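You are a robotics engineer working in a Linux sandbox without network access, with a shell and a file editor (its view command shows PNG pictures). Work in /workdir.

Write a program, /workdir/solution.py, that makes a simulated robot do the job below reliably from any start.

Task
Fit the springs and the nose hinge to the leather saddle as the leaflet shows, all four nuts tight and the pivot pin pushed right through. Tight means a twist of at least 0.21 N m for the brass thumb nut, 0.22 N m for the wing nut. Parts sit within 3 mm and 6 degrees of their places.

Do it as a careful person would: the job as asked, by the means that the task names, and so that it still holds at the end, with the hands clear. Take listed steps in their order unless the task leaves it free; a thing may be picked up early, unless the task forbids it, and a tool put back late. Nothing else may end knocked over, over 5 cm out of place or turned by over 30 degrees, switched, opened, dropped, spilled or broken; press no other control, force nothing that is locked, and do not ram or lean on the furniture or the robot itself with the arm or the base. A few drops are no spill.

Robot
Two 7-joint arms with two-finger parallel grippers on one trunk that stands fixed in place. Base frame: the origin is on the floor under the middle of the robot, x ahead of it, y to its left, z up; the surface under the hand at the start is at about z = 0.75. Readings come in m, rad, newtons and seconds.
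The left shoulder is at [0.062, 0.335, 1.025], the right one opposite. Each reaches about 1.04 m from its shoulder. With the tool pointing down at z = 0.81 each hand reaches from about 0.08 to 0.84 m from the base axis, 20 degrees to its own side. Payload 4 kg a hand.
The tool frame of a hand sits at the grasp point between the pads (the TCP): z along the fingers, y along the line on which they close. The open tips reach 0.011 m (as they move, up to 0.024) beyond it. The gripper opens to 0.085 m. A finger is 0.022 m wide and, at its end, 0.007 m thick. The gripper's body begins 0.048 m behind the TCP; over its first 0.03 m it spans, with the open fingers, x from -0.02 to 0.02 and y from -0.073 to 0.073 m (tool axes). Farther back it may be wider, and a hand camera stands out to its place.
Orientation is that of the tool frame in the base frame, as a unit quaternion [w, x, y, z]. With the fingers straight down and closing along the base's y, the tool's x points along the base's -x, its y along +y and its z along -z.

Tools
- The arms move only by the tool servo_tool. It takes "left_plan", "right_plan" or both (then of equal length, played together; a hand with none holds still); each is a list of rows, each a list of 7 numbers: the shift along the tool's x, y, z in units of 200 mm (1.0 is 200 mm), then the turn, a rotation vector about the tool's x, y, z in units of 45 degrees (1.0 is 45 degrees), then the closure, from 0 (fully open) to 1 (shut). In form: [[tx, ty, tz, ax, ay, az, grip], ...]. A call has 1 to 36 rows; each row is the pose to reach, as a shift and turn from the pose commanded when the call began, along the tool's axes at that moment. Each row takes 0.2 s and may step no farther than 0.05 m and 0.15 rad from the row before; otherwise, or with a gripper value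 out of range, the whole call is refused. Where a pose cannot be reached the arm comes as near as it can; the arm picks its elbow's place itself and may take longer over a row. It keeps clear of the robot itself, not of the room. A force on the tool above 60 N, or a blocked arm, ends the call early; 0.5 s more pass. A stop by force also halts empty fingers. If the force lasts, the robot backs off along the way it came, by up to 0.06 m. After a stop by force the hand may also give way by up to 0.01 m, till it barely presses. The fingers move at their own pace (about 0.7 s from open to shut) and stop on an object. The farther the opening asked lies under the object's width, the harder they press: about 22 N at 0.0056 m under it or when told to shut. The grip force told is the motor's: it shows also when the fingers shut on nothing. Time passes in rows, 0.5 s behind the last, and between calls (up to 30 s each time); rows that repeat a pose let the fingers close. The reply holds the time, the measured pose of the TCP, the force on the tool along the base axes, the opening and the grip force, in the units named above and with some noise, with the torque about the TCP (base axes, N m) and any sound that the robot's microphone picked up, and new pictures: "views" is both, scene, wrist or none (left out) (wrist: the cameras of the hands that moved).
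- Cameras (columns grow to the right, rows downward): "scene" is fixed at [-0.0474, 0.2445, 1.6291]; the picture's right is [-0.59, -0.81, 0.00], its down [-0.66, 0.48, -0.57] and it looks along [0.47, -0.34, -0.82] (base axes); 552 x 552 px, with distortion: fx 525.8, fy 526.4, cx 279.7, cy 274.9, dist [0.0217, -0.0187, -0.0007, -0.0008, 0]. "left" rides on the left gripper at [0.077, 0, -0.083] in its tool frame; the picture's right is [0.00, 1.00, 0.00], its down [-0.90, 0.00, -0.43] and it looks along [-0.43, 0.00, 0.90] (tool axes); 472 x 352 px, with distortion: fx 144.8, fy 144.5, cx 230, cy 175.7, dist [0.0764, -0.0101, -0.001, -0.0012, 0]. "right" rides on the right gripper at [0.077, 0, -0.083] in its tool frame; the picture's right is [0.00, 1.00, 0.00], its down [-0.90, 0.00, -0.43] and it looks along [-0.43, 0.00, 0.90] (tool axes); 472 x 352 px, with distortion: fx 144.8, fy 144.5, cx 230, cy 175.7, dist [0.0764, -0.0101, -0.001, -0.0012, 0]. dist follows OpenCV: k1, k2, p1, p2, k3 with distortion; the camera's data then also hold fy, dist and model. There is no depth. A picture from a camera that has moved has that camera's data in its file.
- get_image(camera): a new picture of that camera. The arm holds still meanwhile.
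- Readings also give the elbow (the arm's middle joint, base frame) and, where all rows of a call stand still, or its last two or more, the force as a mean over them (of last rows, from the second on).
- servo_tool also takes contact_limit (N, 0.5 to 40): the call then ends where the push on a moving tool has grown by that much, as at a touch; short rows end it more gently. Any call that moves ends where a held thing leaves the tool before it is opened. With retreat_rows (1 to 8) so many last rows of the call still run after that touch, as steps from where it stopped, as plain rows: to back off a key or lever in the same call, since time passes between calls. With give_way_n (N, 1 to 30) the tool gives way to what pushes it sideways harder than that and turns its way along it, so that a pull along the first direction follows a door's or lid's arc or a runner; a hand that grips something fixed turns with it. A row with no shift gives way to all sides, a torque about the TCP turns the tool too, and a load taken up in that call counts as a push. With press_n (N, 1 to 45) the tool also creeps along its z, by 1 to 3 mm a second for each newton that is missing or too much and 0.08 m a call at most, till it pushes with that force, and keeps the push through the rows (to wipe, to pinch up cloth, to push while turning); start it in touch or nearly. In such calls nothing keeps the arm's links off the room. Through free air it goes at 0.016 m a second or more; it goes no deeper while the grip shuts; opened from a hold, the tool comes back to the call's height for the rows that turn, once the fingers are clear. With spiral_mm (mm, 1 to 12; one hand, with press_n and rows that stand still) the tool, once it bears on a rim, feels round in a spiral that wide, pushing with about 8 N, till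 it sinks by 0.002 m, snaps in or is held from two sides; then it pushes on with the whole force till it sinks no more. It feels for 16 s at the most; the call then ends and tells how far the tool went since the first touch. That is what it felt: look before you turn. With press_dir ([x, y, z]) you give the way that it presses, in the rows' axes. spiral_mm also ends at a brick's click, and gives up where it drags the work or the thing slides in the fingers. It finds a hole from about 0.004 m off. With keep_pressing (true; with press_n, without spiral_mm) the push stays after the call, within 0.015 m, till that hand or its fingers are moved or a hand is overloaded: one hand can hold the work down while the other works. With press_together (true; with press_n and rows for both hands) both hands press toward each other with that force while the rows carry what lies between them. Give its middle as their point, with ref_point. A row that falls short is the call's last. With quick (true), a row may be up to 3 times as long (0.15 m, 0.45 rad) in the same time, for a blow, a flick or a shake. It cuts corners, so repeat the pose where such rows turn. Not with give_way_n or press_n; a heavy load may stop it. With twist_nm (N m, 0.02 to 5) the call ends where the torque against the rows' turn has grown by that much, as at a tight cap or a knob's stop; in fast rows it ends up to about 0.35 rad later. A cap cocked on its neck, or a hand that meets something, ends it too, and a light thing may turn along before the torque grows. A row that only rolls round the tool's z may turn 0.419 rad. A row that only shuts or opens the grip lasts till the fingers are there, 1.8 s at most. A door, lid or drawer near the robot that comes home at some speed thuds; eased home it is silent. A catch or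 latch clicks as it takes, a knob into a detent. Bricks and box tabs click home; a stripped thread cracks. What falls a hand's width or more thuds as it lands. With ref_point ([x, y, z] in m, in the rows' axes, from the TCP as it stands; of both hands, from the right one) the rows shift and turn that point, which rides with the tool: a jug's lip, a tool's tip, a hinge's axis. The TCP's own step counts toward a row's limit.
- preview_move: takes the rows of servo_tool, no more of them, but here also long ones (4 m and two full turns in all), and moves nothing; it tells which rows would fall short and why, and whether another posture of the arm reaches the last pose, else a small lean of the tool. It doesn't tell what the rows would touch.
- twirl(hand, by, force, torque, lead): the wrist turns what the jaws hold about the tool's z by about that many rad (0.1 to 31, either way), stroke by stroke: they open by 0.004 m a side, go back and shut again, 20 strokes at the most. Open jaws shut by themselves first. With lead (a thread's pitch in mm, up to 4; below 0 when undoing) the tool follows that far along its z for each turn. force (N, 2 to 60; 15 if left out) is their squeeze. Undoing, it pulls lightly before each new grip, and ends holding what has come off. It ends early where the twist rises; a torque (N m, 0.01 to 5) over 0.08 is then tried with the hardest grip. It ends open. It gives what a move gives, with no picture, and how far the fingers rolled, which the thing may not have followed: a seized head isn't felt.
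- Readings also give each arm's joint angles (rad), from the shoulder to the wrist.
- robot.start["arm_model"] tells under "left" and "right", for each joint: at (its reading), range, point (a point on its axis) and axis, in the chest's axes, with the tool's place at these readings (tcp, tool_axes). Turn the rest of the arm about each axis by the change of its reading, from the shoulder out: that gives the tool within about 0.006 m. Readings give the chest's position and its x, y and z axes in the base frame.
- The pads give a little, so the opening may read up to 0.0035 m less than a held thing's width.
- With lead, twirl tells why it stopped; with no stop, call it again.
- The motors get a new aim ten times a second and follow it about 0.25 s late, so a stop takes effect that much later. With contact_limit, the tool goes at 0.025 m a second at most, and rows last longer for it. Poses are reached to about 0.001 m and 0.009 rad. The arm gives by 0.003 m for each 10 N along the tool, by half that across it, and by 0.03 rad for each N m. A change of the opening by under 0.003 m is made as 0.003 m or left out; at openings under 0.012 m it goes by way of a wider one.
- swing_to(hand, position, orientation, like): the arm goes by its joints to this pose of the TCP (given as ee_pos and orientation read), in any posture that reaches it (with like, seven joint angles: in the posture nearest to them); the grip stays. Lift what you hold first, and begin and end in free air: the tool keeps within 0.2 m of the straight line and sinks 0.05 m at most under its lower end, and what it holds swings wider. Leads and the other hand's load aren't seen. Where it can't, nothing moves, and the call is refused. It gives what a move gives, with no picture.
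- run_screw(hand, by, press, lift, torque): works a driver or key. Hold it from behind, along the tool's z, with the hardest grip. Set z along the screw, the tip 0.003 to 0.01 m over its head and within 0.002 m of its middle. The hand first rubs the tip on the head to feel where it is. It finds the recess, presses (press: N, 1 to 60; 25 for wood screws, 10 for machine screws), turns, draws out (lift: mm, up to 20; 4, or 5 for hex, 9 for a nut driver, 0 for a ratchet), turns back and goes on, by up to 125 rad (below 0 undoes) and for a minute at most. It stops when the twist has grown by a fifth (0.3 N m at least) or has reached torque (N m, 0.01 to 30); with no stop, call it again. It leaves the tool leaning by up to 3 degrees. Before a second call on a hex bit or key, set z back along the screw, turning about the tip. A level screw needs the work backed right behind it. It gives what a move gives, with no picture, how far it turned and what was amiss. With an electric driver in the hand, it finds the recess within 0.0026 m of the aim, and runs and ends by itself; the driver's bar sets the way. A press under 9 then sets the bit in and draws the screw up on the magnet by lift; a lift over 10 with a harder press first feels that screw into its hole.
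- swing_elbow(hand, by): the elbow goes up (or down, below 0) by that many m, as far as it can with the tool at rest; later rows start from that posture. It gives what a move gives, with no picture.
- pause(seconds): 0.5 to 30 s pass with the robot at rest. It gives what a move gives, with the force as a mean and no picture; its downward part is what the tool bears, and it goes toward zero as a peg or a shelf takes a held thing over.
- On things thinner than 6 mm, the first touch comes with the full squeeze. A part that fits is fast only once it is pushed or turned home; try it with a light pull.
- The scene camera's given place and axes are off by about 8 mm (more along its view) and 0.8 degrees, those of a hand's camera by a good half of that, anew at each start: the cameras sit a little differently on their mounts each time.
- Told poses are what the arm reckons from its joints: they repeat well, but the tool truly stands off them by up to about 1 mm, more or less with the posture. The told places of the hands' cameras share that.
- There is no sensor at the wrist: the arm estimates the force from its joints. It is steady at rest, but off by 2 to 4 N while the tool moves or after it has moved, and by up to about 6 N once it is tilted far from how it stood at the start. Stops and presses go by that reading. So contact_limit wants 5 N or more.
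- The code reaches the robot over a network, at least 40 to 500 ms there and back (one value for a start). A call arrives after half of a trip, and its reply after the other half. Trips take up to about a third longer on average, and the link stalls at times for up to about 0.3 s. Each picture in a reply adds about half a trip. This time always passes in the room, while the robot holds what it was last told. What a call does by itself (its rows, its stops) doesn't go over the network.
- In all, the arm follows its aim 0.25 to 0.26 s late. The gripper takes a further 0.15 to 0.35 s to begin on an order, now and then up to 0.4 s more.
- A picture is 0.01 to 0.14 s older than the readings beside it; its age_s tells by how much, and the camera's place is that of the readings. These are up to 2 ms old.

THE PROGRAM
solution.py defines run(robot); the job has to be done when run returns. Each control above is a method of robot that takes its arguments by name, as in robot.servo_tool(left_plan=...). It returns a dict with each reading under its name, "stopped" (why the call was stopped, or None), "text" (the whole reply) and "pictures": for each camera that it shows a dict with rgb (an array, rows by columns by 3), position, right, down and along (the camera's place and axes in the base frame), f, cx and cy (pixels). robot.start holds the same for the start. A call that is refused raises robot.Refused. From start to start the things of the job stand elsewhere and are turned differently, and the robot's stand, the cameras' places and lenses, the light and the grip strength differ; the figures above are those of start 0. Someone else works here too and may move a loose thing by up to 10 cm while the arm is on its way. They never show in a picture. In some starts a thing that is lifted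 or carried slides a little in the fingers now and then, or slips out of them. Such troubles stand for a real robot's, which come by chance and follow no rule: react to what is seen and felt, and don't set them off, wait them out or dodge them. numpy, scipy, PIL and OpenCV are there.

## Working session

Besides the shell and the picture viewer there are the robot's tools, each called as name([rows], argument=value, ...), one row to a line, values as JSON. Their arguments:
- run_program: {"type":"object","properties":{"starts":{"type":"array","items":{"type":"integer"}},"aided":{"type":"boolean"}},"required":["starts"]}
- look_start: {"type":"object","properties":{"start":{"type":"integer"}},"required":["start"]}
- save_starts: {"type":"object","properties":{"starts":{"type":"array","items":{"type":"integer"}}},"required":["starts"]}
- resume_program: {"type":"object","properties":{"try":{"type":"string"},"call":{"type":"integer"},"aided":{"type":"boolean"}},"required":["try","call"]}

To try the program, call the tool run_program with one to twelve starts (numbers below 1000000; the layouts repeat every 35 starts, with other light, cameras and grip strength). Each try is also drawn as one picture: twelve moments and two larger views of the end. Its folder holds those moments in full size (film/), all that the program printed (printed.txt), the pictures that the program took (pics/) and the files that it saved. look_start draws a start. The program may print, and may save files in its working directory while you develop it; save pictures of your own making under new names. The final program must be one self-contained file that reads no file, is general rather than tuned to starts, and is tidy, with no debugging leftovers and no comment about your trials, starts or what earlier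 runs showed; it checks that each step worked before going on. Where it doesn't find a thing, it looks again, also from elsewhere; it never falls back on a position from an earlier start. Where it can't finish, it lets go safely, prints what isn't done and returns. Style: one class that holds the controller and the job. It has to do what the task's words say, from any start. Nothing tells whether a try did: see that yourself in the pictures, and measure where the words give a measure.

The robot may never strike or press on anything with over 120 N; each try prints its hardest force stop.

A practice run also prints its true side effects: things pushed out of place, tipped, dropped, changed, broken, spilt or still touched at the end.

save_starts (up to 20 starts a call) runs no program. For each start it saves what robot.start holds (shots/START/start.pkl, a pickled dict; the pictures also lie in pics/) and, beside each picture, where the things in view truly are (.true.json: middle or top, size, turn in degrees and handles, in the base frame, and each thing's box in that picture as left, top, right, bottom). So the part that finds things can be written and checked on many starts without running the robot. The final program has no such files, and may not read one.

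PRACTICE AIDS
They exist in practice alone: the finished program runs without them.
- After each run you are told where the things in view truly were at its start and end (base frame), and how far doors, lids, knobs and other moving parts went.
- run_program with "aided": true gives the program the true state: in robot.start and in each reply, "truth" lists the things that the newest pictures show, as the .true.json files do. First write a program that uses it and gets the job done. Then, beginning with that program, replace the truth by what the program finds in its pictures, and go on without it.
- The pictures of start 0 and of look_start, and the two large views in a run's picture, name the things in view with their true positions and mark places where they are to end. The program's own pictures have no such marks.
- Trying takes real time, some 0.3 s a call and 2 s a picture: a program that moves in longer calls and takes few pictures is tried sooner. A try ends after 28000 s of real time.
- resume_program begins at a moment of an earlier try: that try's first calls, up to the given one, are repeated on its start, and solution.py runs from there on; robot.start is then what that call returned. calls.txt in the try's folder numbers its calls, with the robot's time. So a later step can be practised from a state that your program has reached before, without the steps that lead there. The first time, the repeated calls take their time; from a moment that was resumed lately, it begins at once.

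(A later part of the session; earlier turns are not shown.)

```bash
cd /workdir && wc src/*.py && ls
```

```text
  200  1125  8175 src/a_geom.py
  124  1055  8086 src/b_parts.py
  136   893  6631 src/c_arm.py
  459  3030 24013 src/d_vision.py
  165  1228  9406 src/e_plan.py
 1084  7331 56311 total
Ts.pkl
ba0.pkl
ba0.py
cache
cam.py
dev.py
fit2.py
fit3.py
fit4.py
last.sh
lib0.py
lib1.py
mont.py
ortho.py
pics
riv.py
rough.pkl
runs
shapefit.py
shots
show.sh
solution.py
src
start0
survey0.py
t1.py
t2.py
t3.py
truth.py
v
```

```bash
cd /workdir && cat src/a_geom.py src/b_parts.py
```

```text
"""Fits the nose hinge and the springs to a leather saddle, in the order of its leaflet.

Parts are found by fitting solid models of them to the pictures of the hand cameras.
Poses are 4 x 4 matrices in metres; drawings of parts are in millimetres, angles in degrees.
"""
import functools
import itertools
from types import SimpleNamespace as Record

import cv2
import numpy as np
from scipy.optimize import least_squares
from scipy.spatial import ConvexHull, cKDTree
from scipy.spatial.transform import Rotation

MM = 1e-3
TABLE = 0.75
X, Y, Z = np.eye(3)


# ---------------------------------------------------------------- poses

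def shift(*offset):
    pose = np.eye(4)
    pose[:3, 3] = np.ravel(offset)
    return pose


def turn(axis, degrees):
    pose = np.eye(4)
    pose[:3, :3] = cv2.Rodrigues(np.asarray(axis, float) * np.radians(degrees))[0]
    return pose


def nudge(step):
    """The pose of a small step: three shifts in mm and a rotation vector in degrees."""
    return shift(np.asarray(step[:3]) * MM) @ turn(step[3:], 1)


def step_between(a, b):
    """The step for which a @ nudge(step) is b."""
    change = inverse(a) @ b
    return np.r_[change[:3, 3] / MM, Rotation.from_matrix(change[:3, :3]).as_rotvec(degrees=True)]


def inverse(pose):
    back = np.eye(4)
    back[:3, :3] = pose[:3, :3].T
    back[:3, 3] = -pose[:3, 3] @ pose[:3, :3]
    return back


def apply(pose, points):
    return np.asarray(points) @ pose[:3, :3].T + pose[:3, 3]


def unit(vectors):
    return vectors / np.maximum(np.linalg.norm(vectors, axis=-1, keepdims=True), 1e-12)


def heading(vector):
    return np.degrees(np.arctan2(vector[1], vector[0]))


def angle_between(a, b):
    return np.degrees(np.arccos(np.clip(a @ b, -1, 1)))


def wrap(degrees):
    return (degrees + 180) % 360 - 180


# ---------------------------------------------------------------- solid models

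def prism(outline, low, high, axis=2):
    """Corners of a convex outline drawn out along an axis."""
    return np.vstack([np.insert(np.array(outline, float), axis, level, axis=1) for level in (low, high)])


def rod(radius, low, high, axis=2, at=(0, 0)):
    angles = np.linspace(0, 2 * np.pi, 32, endpoint=False)
    return prism(radius * np.c_[np.cos(angles), np.sin(angles)] + at, low, high, axis)


def plate(a0, a1, b0, b1, low_chamfer=0, high_chamfer=0):
    """Outline of a rectangle with chamfers at the corners of its sides b0 and b1."""
    c, d = low_chamfer, high_chamfer
    return [(a0, b0 + c), (a0 + c, b0), (a1 - c, b0), (a1, b0 + c),
            (a1, b1 - d), (a1 - d, b1), (a0 + d, b1), (a0, b1 - d)]


def hole(centre, normal, radius):
    """The rim of a round opening in a face, as marks."""
    spokes = [apply(turn(normal, degrees), np.roll(normal, 1)) * radius for degrees in range(0, 360, 18)]
    return [(centre + spoke, np.cross(normal, spoke) * np.pi / 10, normal) for spoke in spokes]


def bore(radius, low, high, axis=2, at=(0, 0)):
    way, foot = np.eye(3)[axis], np.insert(np.array(at, float), axis, 0)
    return hole(foot + low * way, -way, radius) + hole(foot + high * way, way, radius)


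def coil(radius, low, high, pitch, width):
    """The two sides of a wound wire, as marks."""
    heights = np.arange(low, high, pitch / 24)
    spokes = [apply(turn(Z, 360 * height / pitch), X) for height in heights]
    return [(radius * spoke + (height + side * width / 2) * Z, (2 * np.pi * radius * np.cross(Z, spoke) + pitch * Z) / 24, spoke)
            for height, spoke in zip(heights, spokes) for side in (1, -1)]


def scattered(hull, spacing):
    """Points spread evenly over the faces of a convex piece."""
    a, b, c = hull.points[hull.simplices].transpose(1, 0, 2)
    areas = np.cumsum(np.linalg.norm(np.cross(b - a, c - a), axis=1) / 2)
    face = np.searchsorted(areas, np.arange(0, areas[-1], spacing ** 2))
    shares = np.outer(np.arange(len(face)), [0.7549, 0.5698]) % 1
    shares = np.where(shares.sum(1, keepdims=True) > 1, 1 - shares, shares)
    return a[face] + shares[:, :1] * (b - a)[face] + shares[:, 1:] * (c - a)[face]


def solid(pieces, marks=(), spacing=2.0):
    """A body made of convex pieces, with samples of its edges; marks are (point, run, normal) of lines on it."""
    hulls = [ConvexHull(np.unique(piece, axis=0)) for piece in pieces]
    planes = [np.unique(hull.equations.round(6), axis=0) for hull in hulls]
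    samples = []
    for hull in hulls:
        others = [faces for faces, other in zip(planes, hulls) if other is not hull]
        for i, neighbours in enumerate(hull.neighbors):
            for k, j in enumerate(neighbours):
                near, far = hull.equations[i, :3], hull.equations[j, :3]
                if j < i or near @ far > 0.9999:
                    continue
                a, b = hull.points[np.delete(hull.simplices[i], k)]
                count = max(1, round(np.linalg.norm(b - a) / spacing))
                for point in a + np.outer((np.arange(count) + 0.5) / count, b - a):
                    if all((faces[:, :3] @ point + faces[:, 3]).max() > 0.05 for faces in others):
                        samples.append((point, (b - a) / count, near, far))
    marked = np.arange(len(samples) + len(marks)) >= len(samples)
    samples += [(point, run, normal, normal) for point, run, normal in marks]
    points, runs, near, far = np.array(samples, float).transpose(1, 0, 2)
    return Record(pieces=[hull.points[hull.vertices] * MM for hull in hulls],
                  planes=[faces * [1, 1, 1, MM] for faces in planes],
                  skin=np.vstack([scattered(hull, 1 + spacing / 2) for hull in hulls]) * MM,
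                  points=points * MM, runs=runs * MM, near=near, far=far, sharp=marked | ((near * far).sum(1) < 0.6))


def first_hit(faces, starts, ways):
    """How far rays go before they meet a convex piece; infinite where they miss it."""
    height = starts @ faces[:, :3].T + faces[:, 3] + 0.03 * MM
    rate = ways @ faces[:, :3].T
    crossing = -height / np.where(rate == 0, 1e-12, rate)
    enters = np.maximum(np.where(rate < 0, crossing, 0).max(1), 0)
    return np.where(enters < np.where(rate >= 0, crossing, np.inf).min(1), enters, np.inf)


def visible_edges(body, eye):
    """Indices of the edge samples that are seen from the eye."""
    rays = unit(eye - body.points)
    near, far = (rays * body.near).sum(1) > 0, (rays * body.far).sum(1) > 0
    index = np.flatnonzero((near != far) | (near & body.sharp))
    for faces in body.planes:
        index = index[np.isinf(first_hit(faces, body.points[index] + 0.4 * MM * rays[index], rays[index]))]
    return index


# ---------------------------------------------------------------- cameras

def project(view, points):
    """Pixels of points in the base frame; those far outside the field of view land far outside the picture."""
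    local = (np.asarray(points) - view.pose[:3, 3]) @ view.pose[:3, :3]
    depth = np.maximum(local[..., 2], 1e-4)
    x, y = np.clip(local[..., 0] / depth, -4, 4), np.clip(local[..., 1] / depth, -4, 4)
    r2 = np.minimum(x * x + y * y, 4.5)
    k1, k2, p1, p2, k3 = view.distortion
    gain = 1 + r2 * (k1 + r2 * (k2 + r2 * k3))
    u = x * gain + 2 * p1 * x * y + p2 * (r2 + 2 * x * x)
    v = y * gain + 2 * p2 * x * y + p1 * (r2 + 2 * y * y)
    return np.stack([u, v], -1) * view.lens.diagonal()[:2] + view.lens[:2, 2]


def sight_lines(view, pixels):
    flat = cv2.undistortPointsIter(np.asarray(pixels, float).reshape(-1, 1, 2), view.lens, view.distortion,
                                   None, None, (cv2.TERM_CRITERIA_COUNT, 20, 0)).reshape(-1, 2)
    return unit(np.c_[flat, np.ones(len(flat))] @ view.pose[:3, :3].T)


def at_height(view, pixels, z):
    rays, eye = sight_lines(view, pixels), view.pose[:3, 3]
    return eye + rays * (z - eye[2]) / np.minimum(rays[:, 2:], -1e-3)


def in_picture(view, pixels, margin=3):
    return ((pixels > margin) & (pixels < np.array(view.rgb.shape[1::-1]) - 1 - margin)).all(-1)


def sample(image, pixels, method=cv2.INTER_LINEAR):
    """The image's values at a two-dimensional array of pixels."""
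    return cv2.remap(image, pixels.astype(np.float32), None, method, borderMode=cv2.BORDER_REPLICATE)


# ---------------------------------------------------------------- the kit

COLOURS = ['iron', 'steel', 'leather', 'red', 'brass', 'wood']


def patch(low, high, first=0, last=0):
    """Points (mm, across and up) at which a pad can bear on a part."""
    across, up = np.meshgrid(np.linspace(first, last, 1 + int(last - first) // 3), np.linspace(low, high, 12))
    return np.c_[across.ravel(), np.zeros(across.size), up.ravel()] * MM


def grip(width, bearing, floor=-99, spins=range(0, 360, 15), frame=np.eye(4), least=None):
    """A way to hold a part: spins are turns about its upright, floor is how low the pads may reach on it.

    Least is given where the part may turn between the pads to that smaller width.
    """
    return Record(width=width * MM, bearing=bearing, floor=floor * MM, spins=spins, frame=frame,
                  sure=least is None, least=(least or width) * MM)


def kind(name, colour, pieces, marks=(), grips=(), period=0, reversible=False, rests=(), spacing=2.0):
    """A sort of part, drawn as it is fitted, with its origin underneath.

    It looks the same after a turn by period about its upright (0: after any turn).
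    Rests are the attitudes other than upright in which it can lie.
    """
    body = solid(pieces, marks, spacing)
    corners = np.vstack(body.pieces)
    middle = (corners.min(0) + corners.max(0)) / 2
    return Record(name=name, colour=COLOURS.index(colour), body=body, grips=grips, period=period, reversible=reversible,
                  rests=[np.eye(4), *rests], corners=corners, middle=middle,
                  radius=np.linalg.norm(corners - middle, axis=1).max())


ON_SIDE, ON_EDGE, ON_HEAD = turn(Y, 90), turn(X, 90), turn(Y, 180)
WING = np.array([(6, 1.7), (12, 2.8), (19, 11.3), (19, 17.6), (16.7, 21), (11.3, 20.5), (6, 9.5)])
EAR = plate(-66.3, -40.9, 0, 28, 0, 3)

WASHER = kind('leather washer', 'leather', [rod(14, 0, 6)], bore(4.7, 0, 6),
              [grip(28.1, patch(0, 6))], reversible=True)
SPACER = kind('spacer', 'steel', [rod(8.2, 0, 11)], bore(4.7, 0, 11),
              [grip(16.5, patch(0, 11)), grip(11.3, patch(-7, 7, -7, 7), spins=(0, 180), frame=shift(5.5 * MM * Z) @ ON_EDGE)],
              reversible=True, rests=[ON_SIDE])
HINGE = kind('nose hinge', 'iron',
             [prism(plate(-70.2, 73.4, -18.7, 18.7, 4, 4), 0, 4), prism(EAR, 14.6, 18.6, 1), prism(EAR, -18.6, -14.6, 1),
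              prism(plate(-70.2, -66.6, -14, 14), 1, 7), prism(plate(-41.2, -38, -14, 14), 1, 7)],
             bore(4.7, 0, 4) + bore(4.7, 0, 4, at=(55.6, 0))
             + bore(4.6, 14.6, 18.6, 1, (-53.6, 16.4)) + bore(4.6, -18.6, -14.6, 1, (-53.6, 16.4)),
             [grip(38, patch(0, 4, x - 9, x + 9), -8, (0, 180)) for x in (-10, 15)], period=360,
             rests=[ON_EDGE, turn(X, -90), turn(Y, 168)])
WING_NUT = kind('wing nut', 'steel', [rod(8.3, 0, 10.2), prism(WING, -1.8, 1.8, 0), prism(WING * [-1, 1], -1.8, 1.8, 0)],
                bore(4, 0, 10.2), [grip(16.5, patch(2, 10), 2, (90, 270)), grip(38, patch(4, 18, -7, 7), 1, (0, 180), least=16)],
                period=180, rests=[turn(Y, pitch) @ turn(Z, roll) for pitch in (90, 55) for roll in (0, 28, -28)])
BLOCK = kind('pivot block', 'red',
             [prism(plate(-11.85, 11.85, 0, 23.8, 3.8, 3.8), -13.1, 13.1, 0),
              prism(plate(-11.85, 11.85, 21, 53.8, 0, 4), -3.7, 3.7, 0)],
             bore(4.6, -13.1, 13.1, 0, (0, 12)) + bore(4.6, -3.7, 3.7, 0, (0, 43)),
             [grip(23.9, patch(31, 50, -3, 3), 27, (0, 180)), grip(8, patch(31, 50, -9, 9), 27, (90, 270))],
             period=180, rests=[ON_SIDE, ON_EDGE, turn(Y, 107)])
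PIN = kind('pivot pin', 'iron', [np.vstack([rod(3.9, 3, 49), rod(2.7, 0, 3)]), rod(8.3, 48, 67)], [],
           [grip(16.7, patch(49.5, 67), 49.5)], rests=[ON_SIDE])
SPRING = kind('spring', 'steel', [np.vstack([rod(18, 2.5, 65.5), rod(16, 0, 68)])],
              bore(14, 0, 68) + coil(18, 7, 61, 8.8, 3),
              [grip(37.6, patch(42, 62), 15)], reversible=True, rests=[ON_SIDE, turn(Y, 60)])
CUP = kind('spring cup', 'iron', [rod(20.5, 7, 14), rod(11.5, 0, 8)], bore(4.7, 0, 14),
           [grip(41.2, patch(7, 14))], rests=[ON_HEAD, turn(Y, 30)])
BAR = kind('cross bar', 'iron',
           [prism(plate(-93.8, 93.8, -13.8, 13.8, 4, 4), 0, 5), prism(plate(-13.8, 13.8, 1, 31.5, 0, 3), -3.9, 3.9, 0)],
           bore(4.8, 0, 5, at=(-75, 0)) + bore(4.8, 0, 5, at=(75, 0)) + bore(4.4, -3.9, 3.9, 0, (0, 20.5)),
           [grip(8, patch(10, 28, -9, 9), 7, (90, 270))], period=180, rests=[ON_EDGE, turn(Y, 163)])
THUMB_NUT = kind('thumb nut', 'brass', [rod(13.7, 5, 15), rod(8.5, 0, 6)], bore(4, 0, 15),
                 [grip(27.7, patch(5, 15), 3)], rests=[ON_HEAD, ON_SIDE, turn(Y, 40)])

BOARD = kind('board', 'wood', [prism(plate(-140, 140, -110, 110), 0, 10)], period=180, spacing=8)
RAILS = kind('rails', 'wood', [prism(plate(x - 5, x + 5, y - half, y + half), 10, 18)
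                               for x, y, half in ((-45, -74, 21), (65, -74, 21), (-75, -9, 23), (5, -9, 23))]
             + [prism(plate(88, 114, y - 5, y + 5), 10, 31) for y in (45, 70)], period=360)
LEAFLET = kind('leaflet', 'steel', [prism([(0, 0), (154, 266), (154, 0)], -212, 212, 1)], period=360, spacing=8)

# The saddle's origin is on the table under the middle between its long studs; x runs from the nose to the rear.
PLATE_TOP = 46 * MM
RIVETS = np.insert(np.array([
    (-207.9, -20.0), (-197.0, -31.2), (-173.2, -36.6), (-144.1, -42.5), (-111.9, -51.1), (-82.8, -68.5),
    (-58.1, -96.5), (-31.2, -116.8), (0.5, -123.2), (28.2, -116.4), (49.5, -96.6), (62.5, -67.4), (66.5, -29.8),
    (67.1, 10.0), (65.5, 49.7), (57.1, 83.1), (39.7, 108.1), (15.0, 121.5), (-16.1, 121.9), (-45.4, 108.5),
    (-70.0, 81.1), (-96.8, 58.4), (-128.3, 46.3), (-159.0, 39.1), (-186.8, 34.6), (-204.0, 26.2)]), 2, 46.35, 1) * MM
NOSE_STUDS, NOSE_STUD_TOP = [(-78, 0), (-133.7, 0)], 77.2
LONG_STUDS, LONG_STUD_TOP = [(0, -75), (0, 75)], 147
CLEVIS_X = -187.8
PITCH = 1.25 * MM
RIM = [(-217, 18), (-200, 37), (-143, 48), (-112, 58), (-87, 73), (-62, 101), (-34, 122), (0, 129), (31, 122), (55, 100),
       (68, 69), (73, 20)]
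SADDLE = kind('saddle', 'leather',
              [prism([(x, side * y) for x, y in RIM[a:b] for side in (1, -1)], 0, 46) for a, b in ((0, 4), (3, 5), (4, 12))]
              + [rod(4, 45, NOSE_STUD_TOP, at=stud) for stud in NOSE_STUDS]
              + [rod(4, 45, LONG_STUD_TOP, at=stud) for stud in LONG_STUDS], period=360, spacing=8)


def seat(part_kind, where, place, height, length, hold_for, attitude=np.eye(4), twist=0):
    """Where a part belongs. It goes in along its own downward direction over length, and is held for the first hold_for."""
    return Record(kind=part_kind, name=f'{part_kind.name} {where}', pose=shift(np.r_[place, height] * MM) @ attitude,
                  length=length * MM, free_fall=(length - min(hold_for, length)) * MM, twist=twist, filled=False, done=False)


def leaflet_steps():
    """All seats, in the leaflet's order."""
    def on_nose(part_kind, height, hold_for=9, **extra):
        return [seat(part_kind, f'on the {which} nose stud', stud, height, NOSE_STUD_TOP - height, hold_for, **extra)
                for which, stud in zip(('rear', 'front'), NOSE_STUDS)]

    def on_rear(part_kind, height, hold_for=9, **extra):
        return [seat(part_kind, f'on the {which} long stud', stud, height, LONG_STUD_TOP - height, hold_for, **extra)
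                for which, stud in zip(('right', 'left'), LONG_STUDS)]

    return [*on_nose(WASHER, 46.3), *on_nose(SPACER, 52.3),
            seat(HINGE, 'on the nose studs', NOSE_STUDS[1], 63.3, NOSE_STUD_TOP - 63.3, 12),
            *on_nose(WING_NUT, 67.5, 99, twist=0.22),
            seat(BLOCK, 'in the clevis', (CLEVIS_X, 0), 67.5, 24, 23, turn(Z, 90)),
            seat(PIN, 'through the clevis', (CLEVIS_X, 29.3), 80, 48, 99, turn(X, 90)),
            *on_rear(SPRING, 49.3, 99), *on_rear(CUP, 111, 20), *on_rear(WASHER, 125),
            seat(BAR, 'on the long studs', (0, 0), 131, LONG_STUD_TOP - 131, 12, turn(Z, 90)),
            *on_rear(THUMB_NUT, 136.1, 99, twist=0.21)]
```

```bash
cd /workdir && cat src/c_arm.py src/e_plan.py
```

```text
# ---------------------------------------------------------------- arms and hands

SIDES = {'left': 1, 'right': -1}
FULL_OPENING = 0.085
PAD_HALF_WIDTH, PAD_LENGTH = 0.011, 0.036


def tool_pose(position, yaw, tilt=0):
    """Fingers down, the camera toward yaw; a positive tilt lowers the camera's side."""
    return shift(position) @ turn(Z, yaw) @ turn(Y, tilt) @ turn(X, 180)


def raised(pose, height):
    return shift(0, 0, height) @ pose


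def tip_reach(opening):
    """How far the fingertips, which swing on links, stand beyond the TCP."""
    return np.sqrt(0.055 ** 2 - (opening / 2 - 0.006) ** 2) - 0.0306


@functools.cache
def hand_shape(narrow, wide):
    """The room that a hand and its wrist take while the opening (whole mm) goes from narrow to wide."""
    def finger(opening):
        y, z = opening / 2, tip_reach(opening * MM) / MM
        return [prism([(y, z), (y + 7.5, z), (y + 14, z - 37), (y, z - 37)], -11, 11, 0),
                prism([(y, z - 30), (y + 13, z - 28), (y + 31, z - 47), (y + 31, z - 58), (y, z - 52)], -14, 14, 0),
                prism([(y + 1, z - 39), (y + 14, z - 39), (y + 31, z - 51), (60 + y / 5, -60 - y * 0.7), (38, -90), (7, -80)],
                      -20, 20, 0)]

    links = [np.vstack(pair) for pair in zip(finger(narrow), finger(wide))]
    camera = apply(shift(77, 0, -83) @ turn(Y, -25), prism(plate(-15, 15, -18, 18), -32, 1))
    pieces = [link * [1, side, 1] for link in links for side in (1, -1)] + [
        prism(plate(-34, 34, -42, 42, 8, 8), -100, -60), camera, rod(47, -355, -100)[::2],
        prism(plate(0, 70, -47, 47), -185, -135), prism(plate(-56, 0, -16, 16), -130, -90)]
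    hulls = [ConvexHull(np.unique(piece, axis=0) * MM) for piece in pieces]
    corners = [hull.points[hull.vertices] for hull in hulls]
    planes = [np.unique(hull.equations.round(6), axis=0) for hull in hulls]
    return Record(**{name: Record(pieces=corners[which], planes=planes[which])
                     for name, which in (('pads', slice(2)), ('rest', slice(2, None)), ('in_view', slice(7)))})


def hand_at(narrow, wide=None):
    return hand_shape(round(narrow / MM), round((wide or narrow) / MM))


def gap_to(shape, pose, points, enough=0.03):
    """The least distance, up to enough, from points to a shape of convex pieces at a pose."""
    local = apply(inverse(pose), points)
    corners = np.vstack(shape.pieces)
    local = local[((local > corners.min(0) - enough) & (local < corners.max(0) + enough)).all(1)]
    for piece, faces in zip(shape.pieces, shape.planes):
        near = local[((local > piece.min(0) - enough) & (local < piece.max(0) + enough)).all(1)]
        if len(near):
            enough = min(enough, (near @ faces[:, :3].T + faces[:, 3]).max(1).min())
    return enough


def lowest(shape, pose):
    return apply(pose, np.vstack(shape.pieces))[:, 2].min()


def arm_figures(start, side):
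    """An arm as two links between a ball shoulder and a ball wrist, each of which turns about z, y and z."""
    model = start['arm_model'][side]
    points = np.array(model['point'])
    shoulder = np.r_[points[0, :2], points[1, 2]]
    return Record(side=side, shoulder=shoulder + start['chest position'],
                  upper=np.linalg.norm(points[3] - shoulder), lower=np.linalg.norm(points[5] - points[3]),
                  hand=np.linalg.norm(model['tcp'] - points[5]), limits=np.degrees(model['range'])[:, 1],
                  signs=np.array([-SIDES[side], 1, SIDES[side], 1, SIDES[side], 1, SIDES[side]]))


def ball_angles(turns, branch):
    """The z-y-z angles of rotation matrices; branch gives the sign of the middle one."""
    return np.degrees(np.c_[np.arctan2(branch * turns[:, 1, 2], branch * turns[:, 0, 2]),
                            branch * np.arccos(np.clip(turns[:, 2, 2], -1, 1)),
                            np.arctan2(branch * turns[:, 2, 1], -branch * turns[:, 2, 0])])


def posture(arm, pose, roll_room=0):
    """Easy joint angles for a tool pose, leaving the last joint roll_room to turn on; None if out of reach."""
    span = pose[:3, 3] - arm.hand * pose[:3, 2] - arm.shoulder
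    length = np.linalg.norm(span)
    if not 0.27 < length < arm.upper + arm.lower - 0.012:
        return None
    along = span / length
    up = unit(Z - along * along[2])
    swivel = np.tile(np.arange(-20, 71, 15), 2)
    branch = np.repeat([1, -1], len(swivel) // 2)
    foot = (arm.upper ** 2 - arm.lower ** 2 + length ** 2) / (2 * length)
    outward = (np.outer(np.cos(np.radians(swivel)), up)
               - np.outer(np.sin(np.radians(swivel)), SIDES[arm.side] * np.cross(along, up)))
    elbow = along * foot + outward * np.sqrt(arm.upper ** 2 - foot ** 2)
    upper, lower = unit(elbow), unit(span - elbow)
    hinge = unit(np.cross(upper, lower))
    at_shoulder = np.stack([np.cross(hinge, upper), hinge, upper], 2)
    at_wrist = np.stack([np.cross(hinge, lower), hinge, lower], 1) @ pose[:3, :3] * [-1, -1, 1]
    joints = np.c_[ball_angles(at_shoulder, np.where(at_shoulder[:, 2, 0] < 0, 1, -1)),
                   np.full(len(swivel), angle_between(upper[0], lower[0])), ball_angles(at_wrist, branch)]
    allowed = (np.abs(joints) < arm.limits - 7).all(1) & (joints[:, 6] + roll_room < arm.limits[6] - 7)
    strain = (np.abs(swivel - 10) + 2 * np.maximum(0, 25 - np.abs(joints[:, 5]))
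              + np.maximum(0, np.abs(joints[:, 4]) - 60))
    return joints[np.where(allowed, strain, np.inf).argmin()] if allowed.any() else None


def tool_at(arm, joints):
    """The tool pose for joint angles."""
    pose = shift(arm.shoulder)
    for axis, angle, link in zip((Z, Y, Z, Y, Z, Y, Z), joints, (0, 0, arm.upper, arm.lower, 0, 0, arm.hand)):
        pose = pose @ turn(axis, angle) @ shift(0, 0, link)
    return pose @ turn(Z, 180)


def line(a, b, count):
    """Evenly spaced poses after a, up to b."""
    step = step_between(a, b)
    return [a @ nudge(step * (i + 1) / count) for i in range(count)]


def leaning_out(arm, pose, degrees):
    """The pose turned about the TCP so that the wrist comes toward the shoulder."""
    axis = unit(np.cross(pose[:3, 3] - arm.shoulder, Z))
    return pose @ turn(axis @ pose[:3, :3], degrees)


def within_reach(arm, pose, roll_room=0):
    """The nearest pose of the same height and attitude on the way to or from the shoulder that the arm can take."""
    outward = unit((pose[:3, 3] - arm.hand * pose[:3, 2] - arm.shoulder) * [1, 1, 0])
    for distance in sorted(np.arange(-0.3, 0.21, 0.02), key=abs):
        if posture(arm, shift(outward * distance) @ pose, roll_room) is not None:
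            return shift(outward * distance) @ pose
    return None


# ---------------------------------------------------------------- planning grasps

def cloud_of(things, focus=None):
    """Points on things; away from the focus they are thinned out."""
    clouds = [np.zeros((1, 3))]
    for thing in things:
        skin, edges = apply(thing.pose, thing.kind.body.skin), apply(thing.pose, thing.kind.body.points)
        points = np.vstack([skin, edges[thing.kind.body.sharp]])
        close = np.zeros(len(points), bool) if focus is None else np.linalg.norm(points - focus, axis=1) < 0.07
        clouds += [points[close], points[~close][::7], apply(thing.pose, thing.kind.corners[::3])]
    return np.vstack(clouds)


def surroundings(things, focus):
    """What a hand has to keep clear of: well known ground, which the pads may come close to, and the rest."""
    ground = cloud_of([thing for thing in things if not thing.loose], focus)
    loose = cloud_of([thing for thing in things if thing.loose], focus)
    return Record(ground=ground, loose=loose, all=np.vstack([ground, loose]))


def room_round(pose, opening, points, load=None):
    """The least distance of a hand and its load from the table and from points."""
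    hand = hand_at(opening)
    shapes = [(hand.pads, pose), (hand.rest, pose)] + ([(load.kind.body, pose @ inverse(load.grasp))] if load else [])
    return min(min(gap_to(shape, at, points, 0.05), lowest(shape, at) - TABLE) for shape, at in shapes)


def way_out(pose):
    """The steepest way up that keeps a part between the pads untouched."""
    return unit(Z - pose[:3, 1] * pose[2, 1])


def tilt_cost(pose):
    tilt = angle_between(pose[:3, 2], -Z)
    return 0.25 * tilt + 0.4 * max(0, tilt - 45) if tilt < 76 else np.inf


def crowding(arm, pose, width, spare, scene, ways, roll_room=0):
    """A cost for how tight it is to grip or let go at a pose and to leave along ways; infinite where it cannot be done."""
    hand = hand_at(width, width + spare)
    if lowest(hand.pads, pose) < TABLE + MM or lowest(hand.rest, pose) < TABLE + 4 * MM:
        return np.inf
    poses = [pose] + [shift(way * share) @ pose for way in ways for share in (0.4, 1)]
    if any(posture(arm, each, roll_room) is None for each in poses[::2]):
        return np.inf
    gap = 10 * MM
    for each in poses:
        if gap_to(hand.pads, each, scene.ground, 2 * MM) < MM:
            return np.inf
        gap = min(gap_to(hand.pads, each, scene.loose, gap), gap_to(hand.rest, each, scene.all, gap))
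        if gap < 2.5 * MM:
            return np.inf
    wrist = pose[:3, 3] - arm.hand * pose[:3, 2]
    return 2 * (10 - gap / MM) + 200 * max(0, 0.24 - wrist[0])


def pad_placings(hold):
    """Tool poses, before any spin, at which the pads cover enough of a grip's bearing, with their costs."""
    corners = prism(plate(-PAD_HALF_WIDTH, PAD_HALF_WIDTH, -PAD_LENGTH, 0), 0, 0, 1)
    for tilt, across, depth in itertools.product(range(-120, 121, 10), range(-9, 10, 3), np.arange(1, 21, 1.25)):
        tips = tool_pose(hold.bearing.mean(0), 0, tilt) @ shift(across * MM, 0, depth * MM)
        x, _, z = apply(inverse(tips), hold.bearing).T
        inside = np.minimum(PAD_HALF_WIDTH - np.abs(x), np.minimum(-z, z + PAD_LENGTH))
        if (inside > 0).mean() > 0.45 and apply(tips, corners)[:, 2].min() >= hold.floor:
            cost = 30 * (inside <= 0).mean() - 4 * np.minimum(inside / MM, 5).mean() + 0.2 * (abs(across) + depth)
            yield tips @ shift(0, 0, -tip_reach(hold.width)), cost


def rivets_in_sight(arm, pose, saddle):
    view = Record(**{**vars(arm.view), 'pose': pose @ inverse(arm.view.tool) @ arm.view.pose})
    pixels = project(view, apply(saddle, RIVETS))
    return (in_picture(view, pixels) & (pixels[:, 1] < 195)).sum()


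def best_goal(arm, hold, grasp, goals, scene, seat):
    """The cost, part pose and free fall of the easiest way to bring a grasped part to one of the goals."""
    best = np.inf, None, 0
    options = [(tilt_cost(goal @ grasp) + cost, goal) for cost, goal in goals]
    if seat:
        options = [(cost + 3 * max(0, 12 - rivets_in_sight(arm, goal @ shift(seat.length * Z) @ grasp, arm.saddle)), goal)
                   for cost, goal in options if cost < np.inf]
    for cost, goal in sorted(options, key=lambda option: option[0]):
        for fall in np.arange(0, seat.free_fall + 1e-6, 4 * MM) if seat else [0]:
            if cost + 0.15 * fall / MM < best[0]:
                pose = goal @ shift(fall * Z) @ grasp
                ways = [0.03 * way_out(pose)] + ([goal[:3, 2] * (seat.length + 0.012 - fall)] if seat else [])
                tight = crowding(arm, pose, hold.width, 8 * MM, scene, ways, 300 if seat and seat.twist else 0)
                best = min(best, (cost + 0.15 * fall / MM + tight, goal, fall), key=lambda option: option[0])
    return best


def plan_transfer(arm, part, goals, others, seat=None):
    """The easiest way for an arm to take a part and bring it to one of the goals (cost, pose); None if there is none."""
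    part_kind, screwed = part.kind, bool(seat and seat.twist)
    if screwed and part.pose[2, 2] < 0.998:
        return None
    poses = [unrolled(part.pose) if part_kind.period == 0 or part_kind is WING_NUT and part.pose[2, 2] < 0.8 else part.pose]
    if part_kind.reversible:
        poses.append(poses[0] @ shift(part_kind.middle) @ ON_HEAD @ shift(-part_kind.middle))
    here = surroundings(others, middle_of(part))
    there = surroundings(others, goals[0][1][:3, 3] if seat else None)
    itself = cloud_of([part], middle_of(part))
    ground = min(foot_of(part), surface_under(middle_of(part)[None], others)[0])
    options = []
    for hold in part_kind.grips:
        for placing, cost in pad_placings(hold) if hold.sure or not seat else []:
            if screwed and (placing[2, 2] > -0.9999 or abs(placing[0, 3]) > 0.1 * MM):
                continue
            shared = Record(goal=None)
            for pose, spin in itertools.product(poses, hold.spins):
                if len(hold.spins) > 2:
                    pose, grasp = pose @ turn(Z, spin), placing
                else:
                    grasp, shared = hold.frame @ turn(Z, spin) @ placing, Record(goal=None)
                    grasp = shift(hold.bearing.mean(0)[0] * (spin == 180) * 2 * X) @ grasp
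                pick = pose @ grasp
                if pick[2, 2] < -0.24 and lowest(hand_at(hold.width).pads, pick) > ground:
                    if not hasattr(shared, 'least'):
                        shared.least = min(tilt_cost(goal @ grasp) for _, goal in goals[:24])
                    options.append((cost + tilt_cost(pick), hold, pick, grasp, shared))
    best = Record(cost=np.inf)
    for cost, hold, pick, grasp, shared in sorted(options, key=lambda option: option[0] + option[4].least):
        for spare, cramped in ((14 * MM, 0), (7 * MM, 12)):
            if cost + cramped + (shared.goal[0] if shared.goal else shared.least) >= best.cost - 2:
                break
            total = cost + cramped + crowding(arm, pick, hold.least, hold.width - hold.least + spare, here, [0.035 * way_out(pick)])
            if total < best.cost and gap_to(hand_at(hold.width + spare).rest, pick, itself) > 2 * MM:
                shared.goal = shared.goal or best_goal(arm, hold, grasp, goals, there, seat)
                if total + shared.goal[0] < best.cost:
                    best = Record(cost=total + shared.goal[0], arm=arm, kind=part_kind, hold=hold, spare=spare, pick=pick,
                                  grasp=grasp, goal=shared.goal[1], fall=shared.goal[2], seat=seat)
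    return best if best.cost < np.inf else None


def seat_goals(arm, seat):
    return [(0, arm.saddle @ seat.pose @ turn(Z, spin)) for spin in range(0, 360, seat.kind.period or 15)]


def free_spots(part_kind, things, outline, arms, near):
    """Roomy places within an outline where a part can be put down, and picked up from above by one of the arms."""
    grid = level_grid(*np.c_[outline.min(0), outline.max(0)].ravel(), TABLE, 0.015).reshape(-1, 3)
    reach = np.linalg.norm((part_kind.corners - part_kind.middle)[:, :2], axis=1).max()
    reach = part_kind.radius if part_kind is PIN else reach
    grid[:, 2] = surface_under(grid, [thing for thing in things if thing.kind is BOARD], reach + 0.01)
    rooms, points = np.zeros(len(grid)), cloud_of(things)
    for level in np.unique(grid[:, 2]):
        standing = points[points[:, 2] > level + 3 * MM, :2]
        rooms[grid[:, 2] == level] = cKDTree(standing).query(grid[grid[:, 2] == level, :2])[0] - reach
    costs = 300 * np.maximum(0, 0.045 - rooms) + 10 * np.linalg.norm(grid - near, axis=1)
    spots = []
    for k in np.argsort(costs):
        if (len(spots) < 8 and rooms[k] > 0.018 and cv2.pointPolygonTest(outline, tuple(grid[k, :2]), True) > reach
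                and all(np.linalg.norm(grid[k] - spot) > 0.05 for _, spot in spots)
                and any(posture(arm, tool_pose(grid[k] + 0.1 * Z, 0)) is not None for arm in arms)):
            spots.append((costs[k] - costs.min(), grid[k]))
    return spots


def resting_goals(part_kind, attitude, spots):
    """Poses of a part in an attitude, turned any way about the vertical, on the spots."""
    pose = shift(-apply(attitude, part_kind.middle)) @ attitude
    pose = raised(pose, -apply(pose, part_kind.corners)[:, 2].min())
    return [(cost, shift(spot) @ turn(Z, yaw) @ pose) for cost, spot in spots for yaw in range(0, 360, 30)]
```

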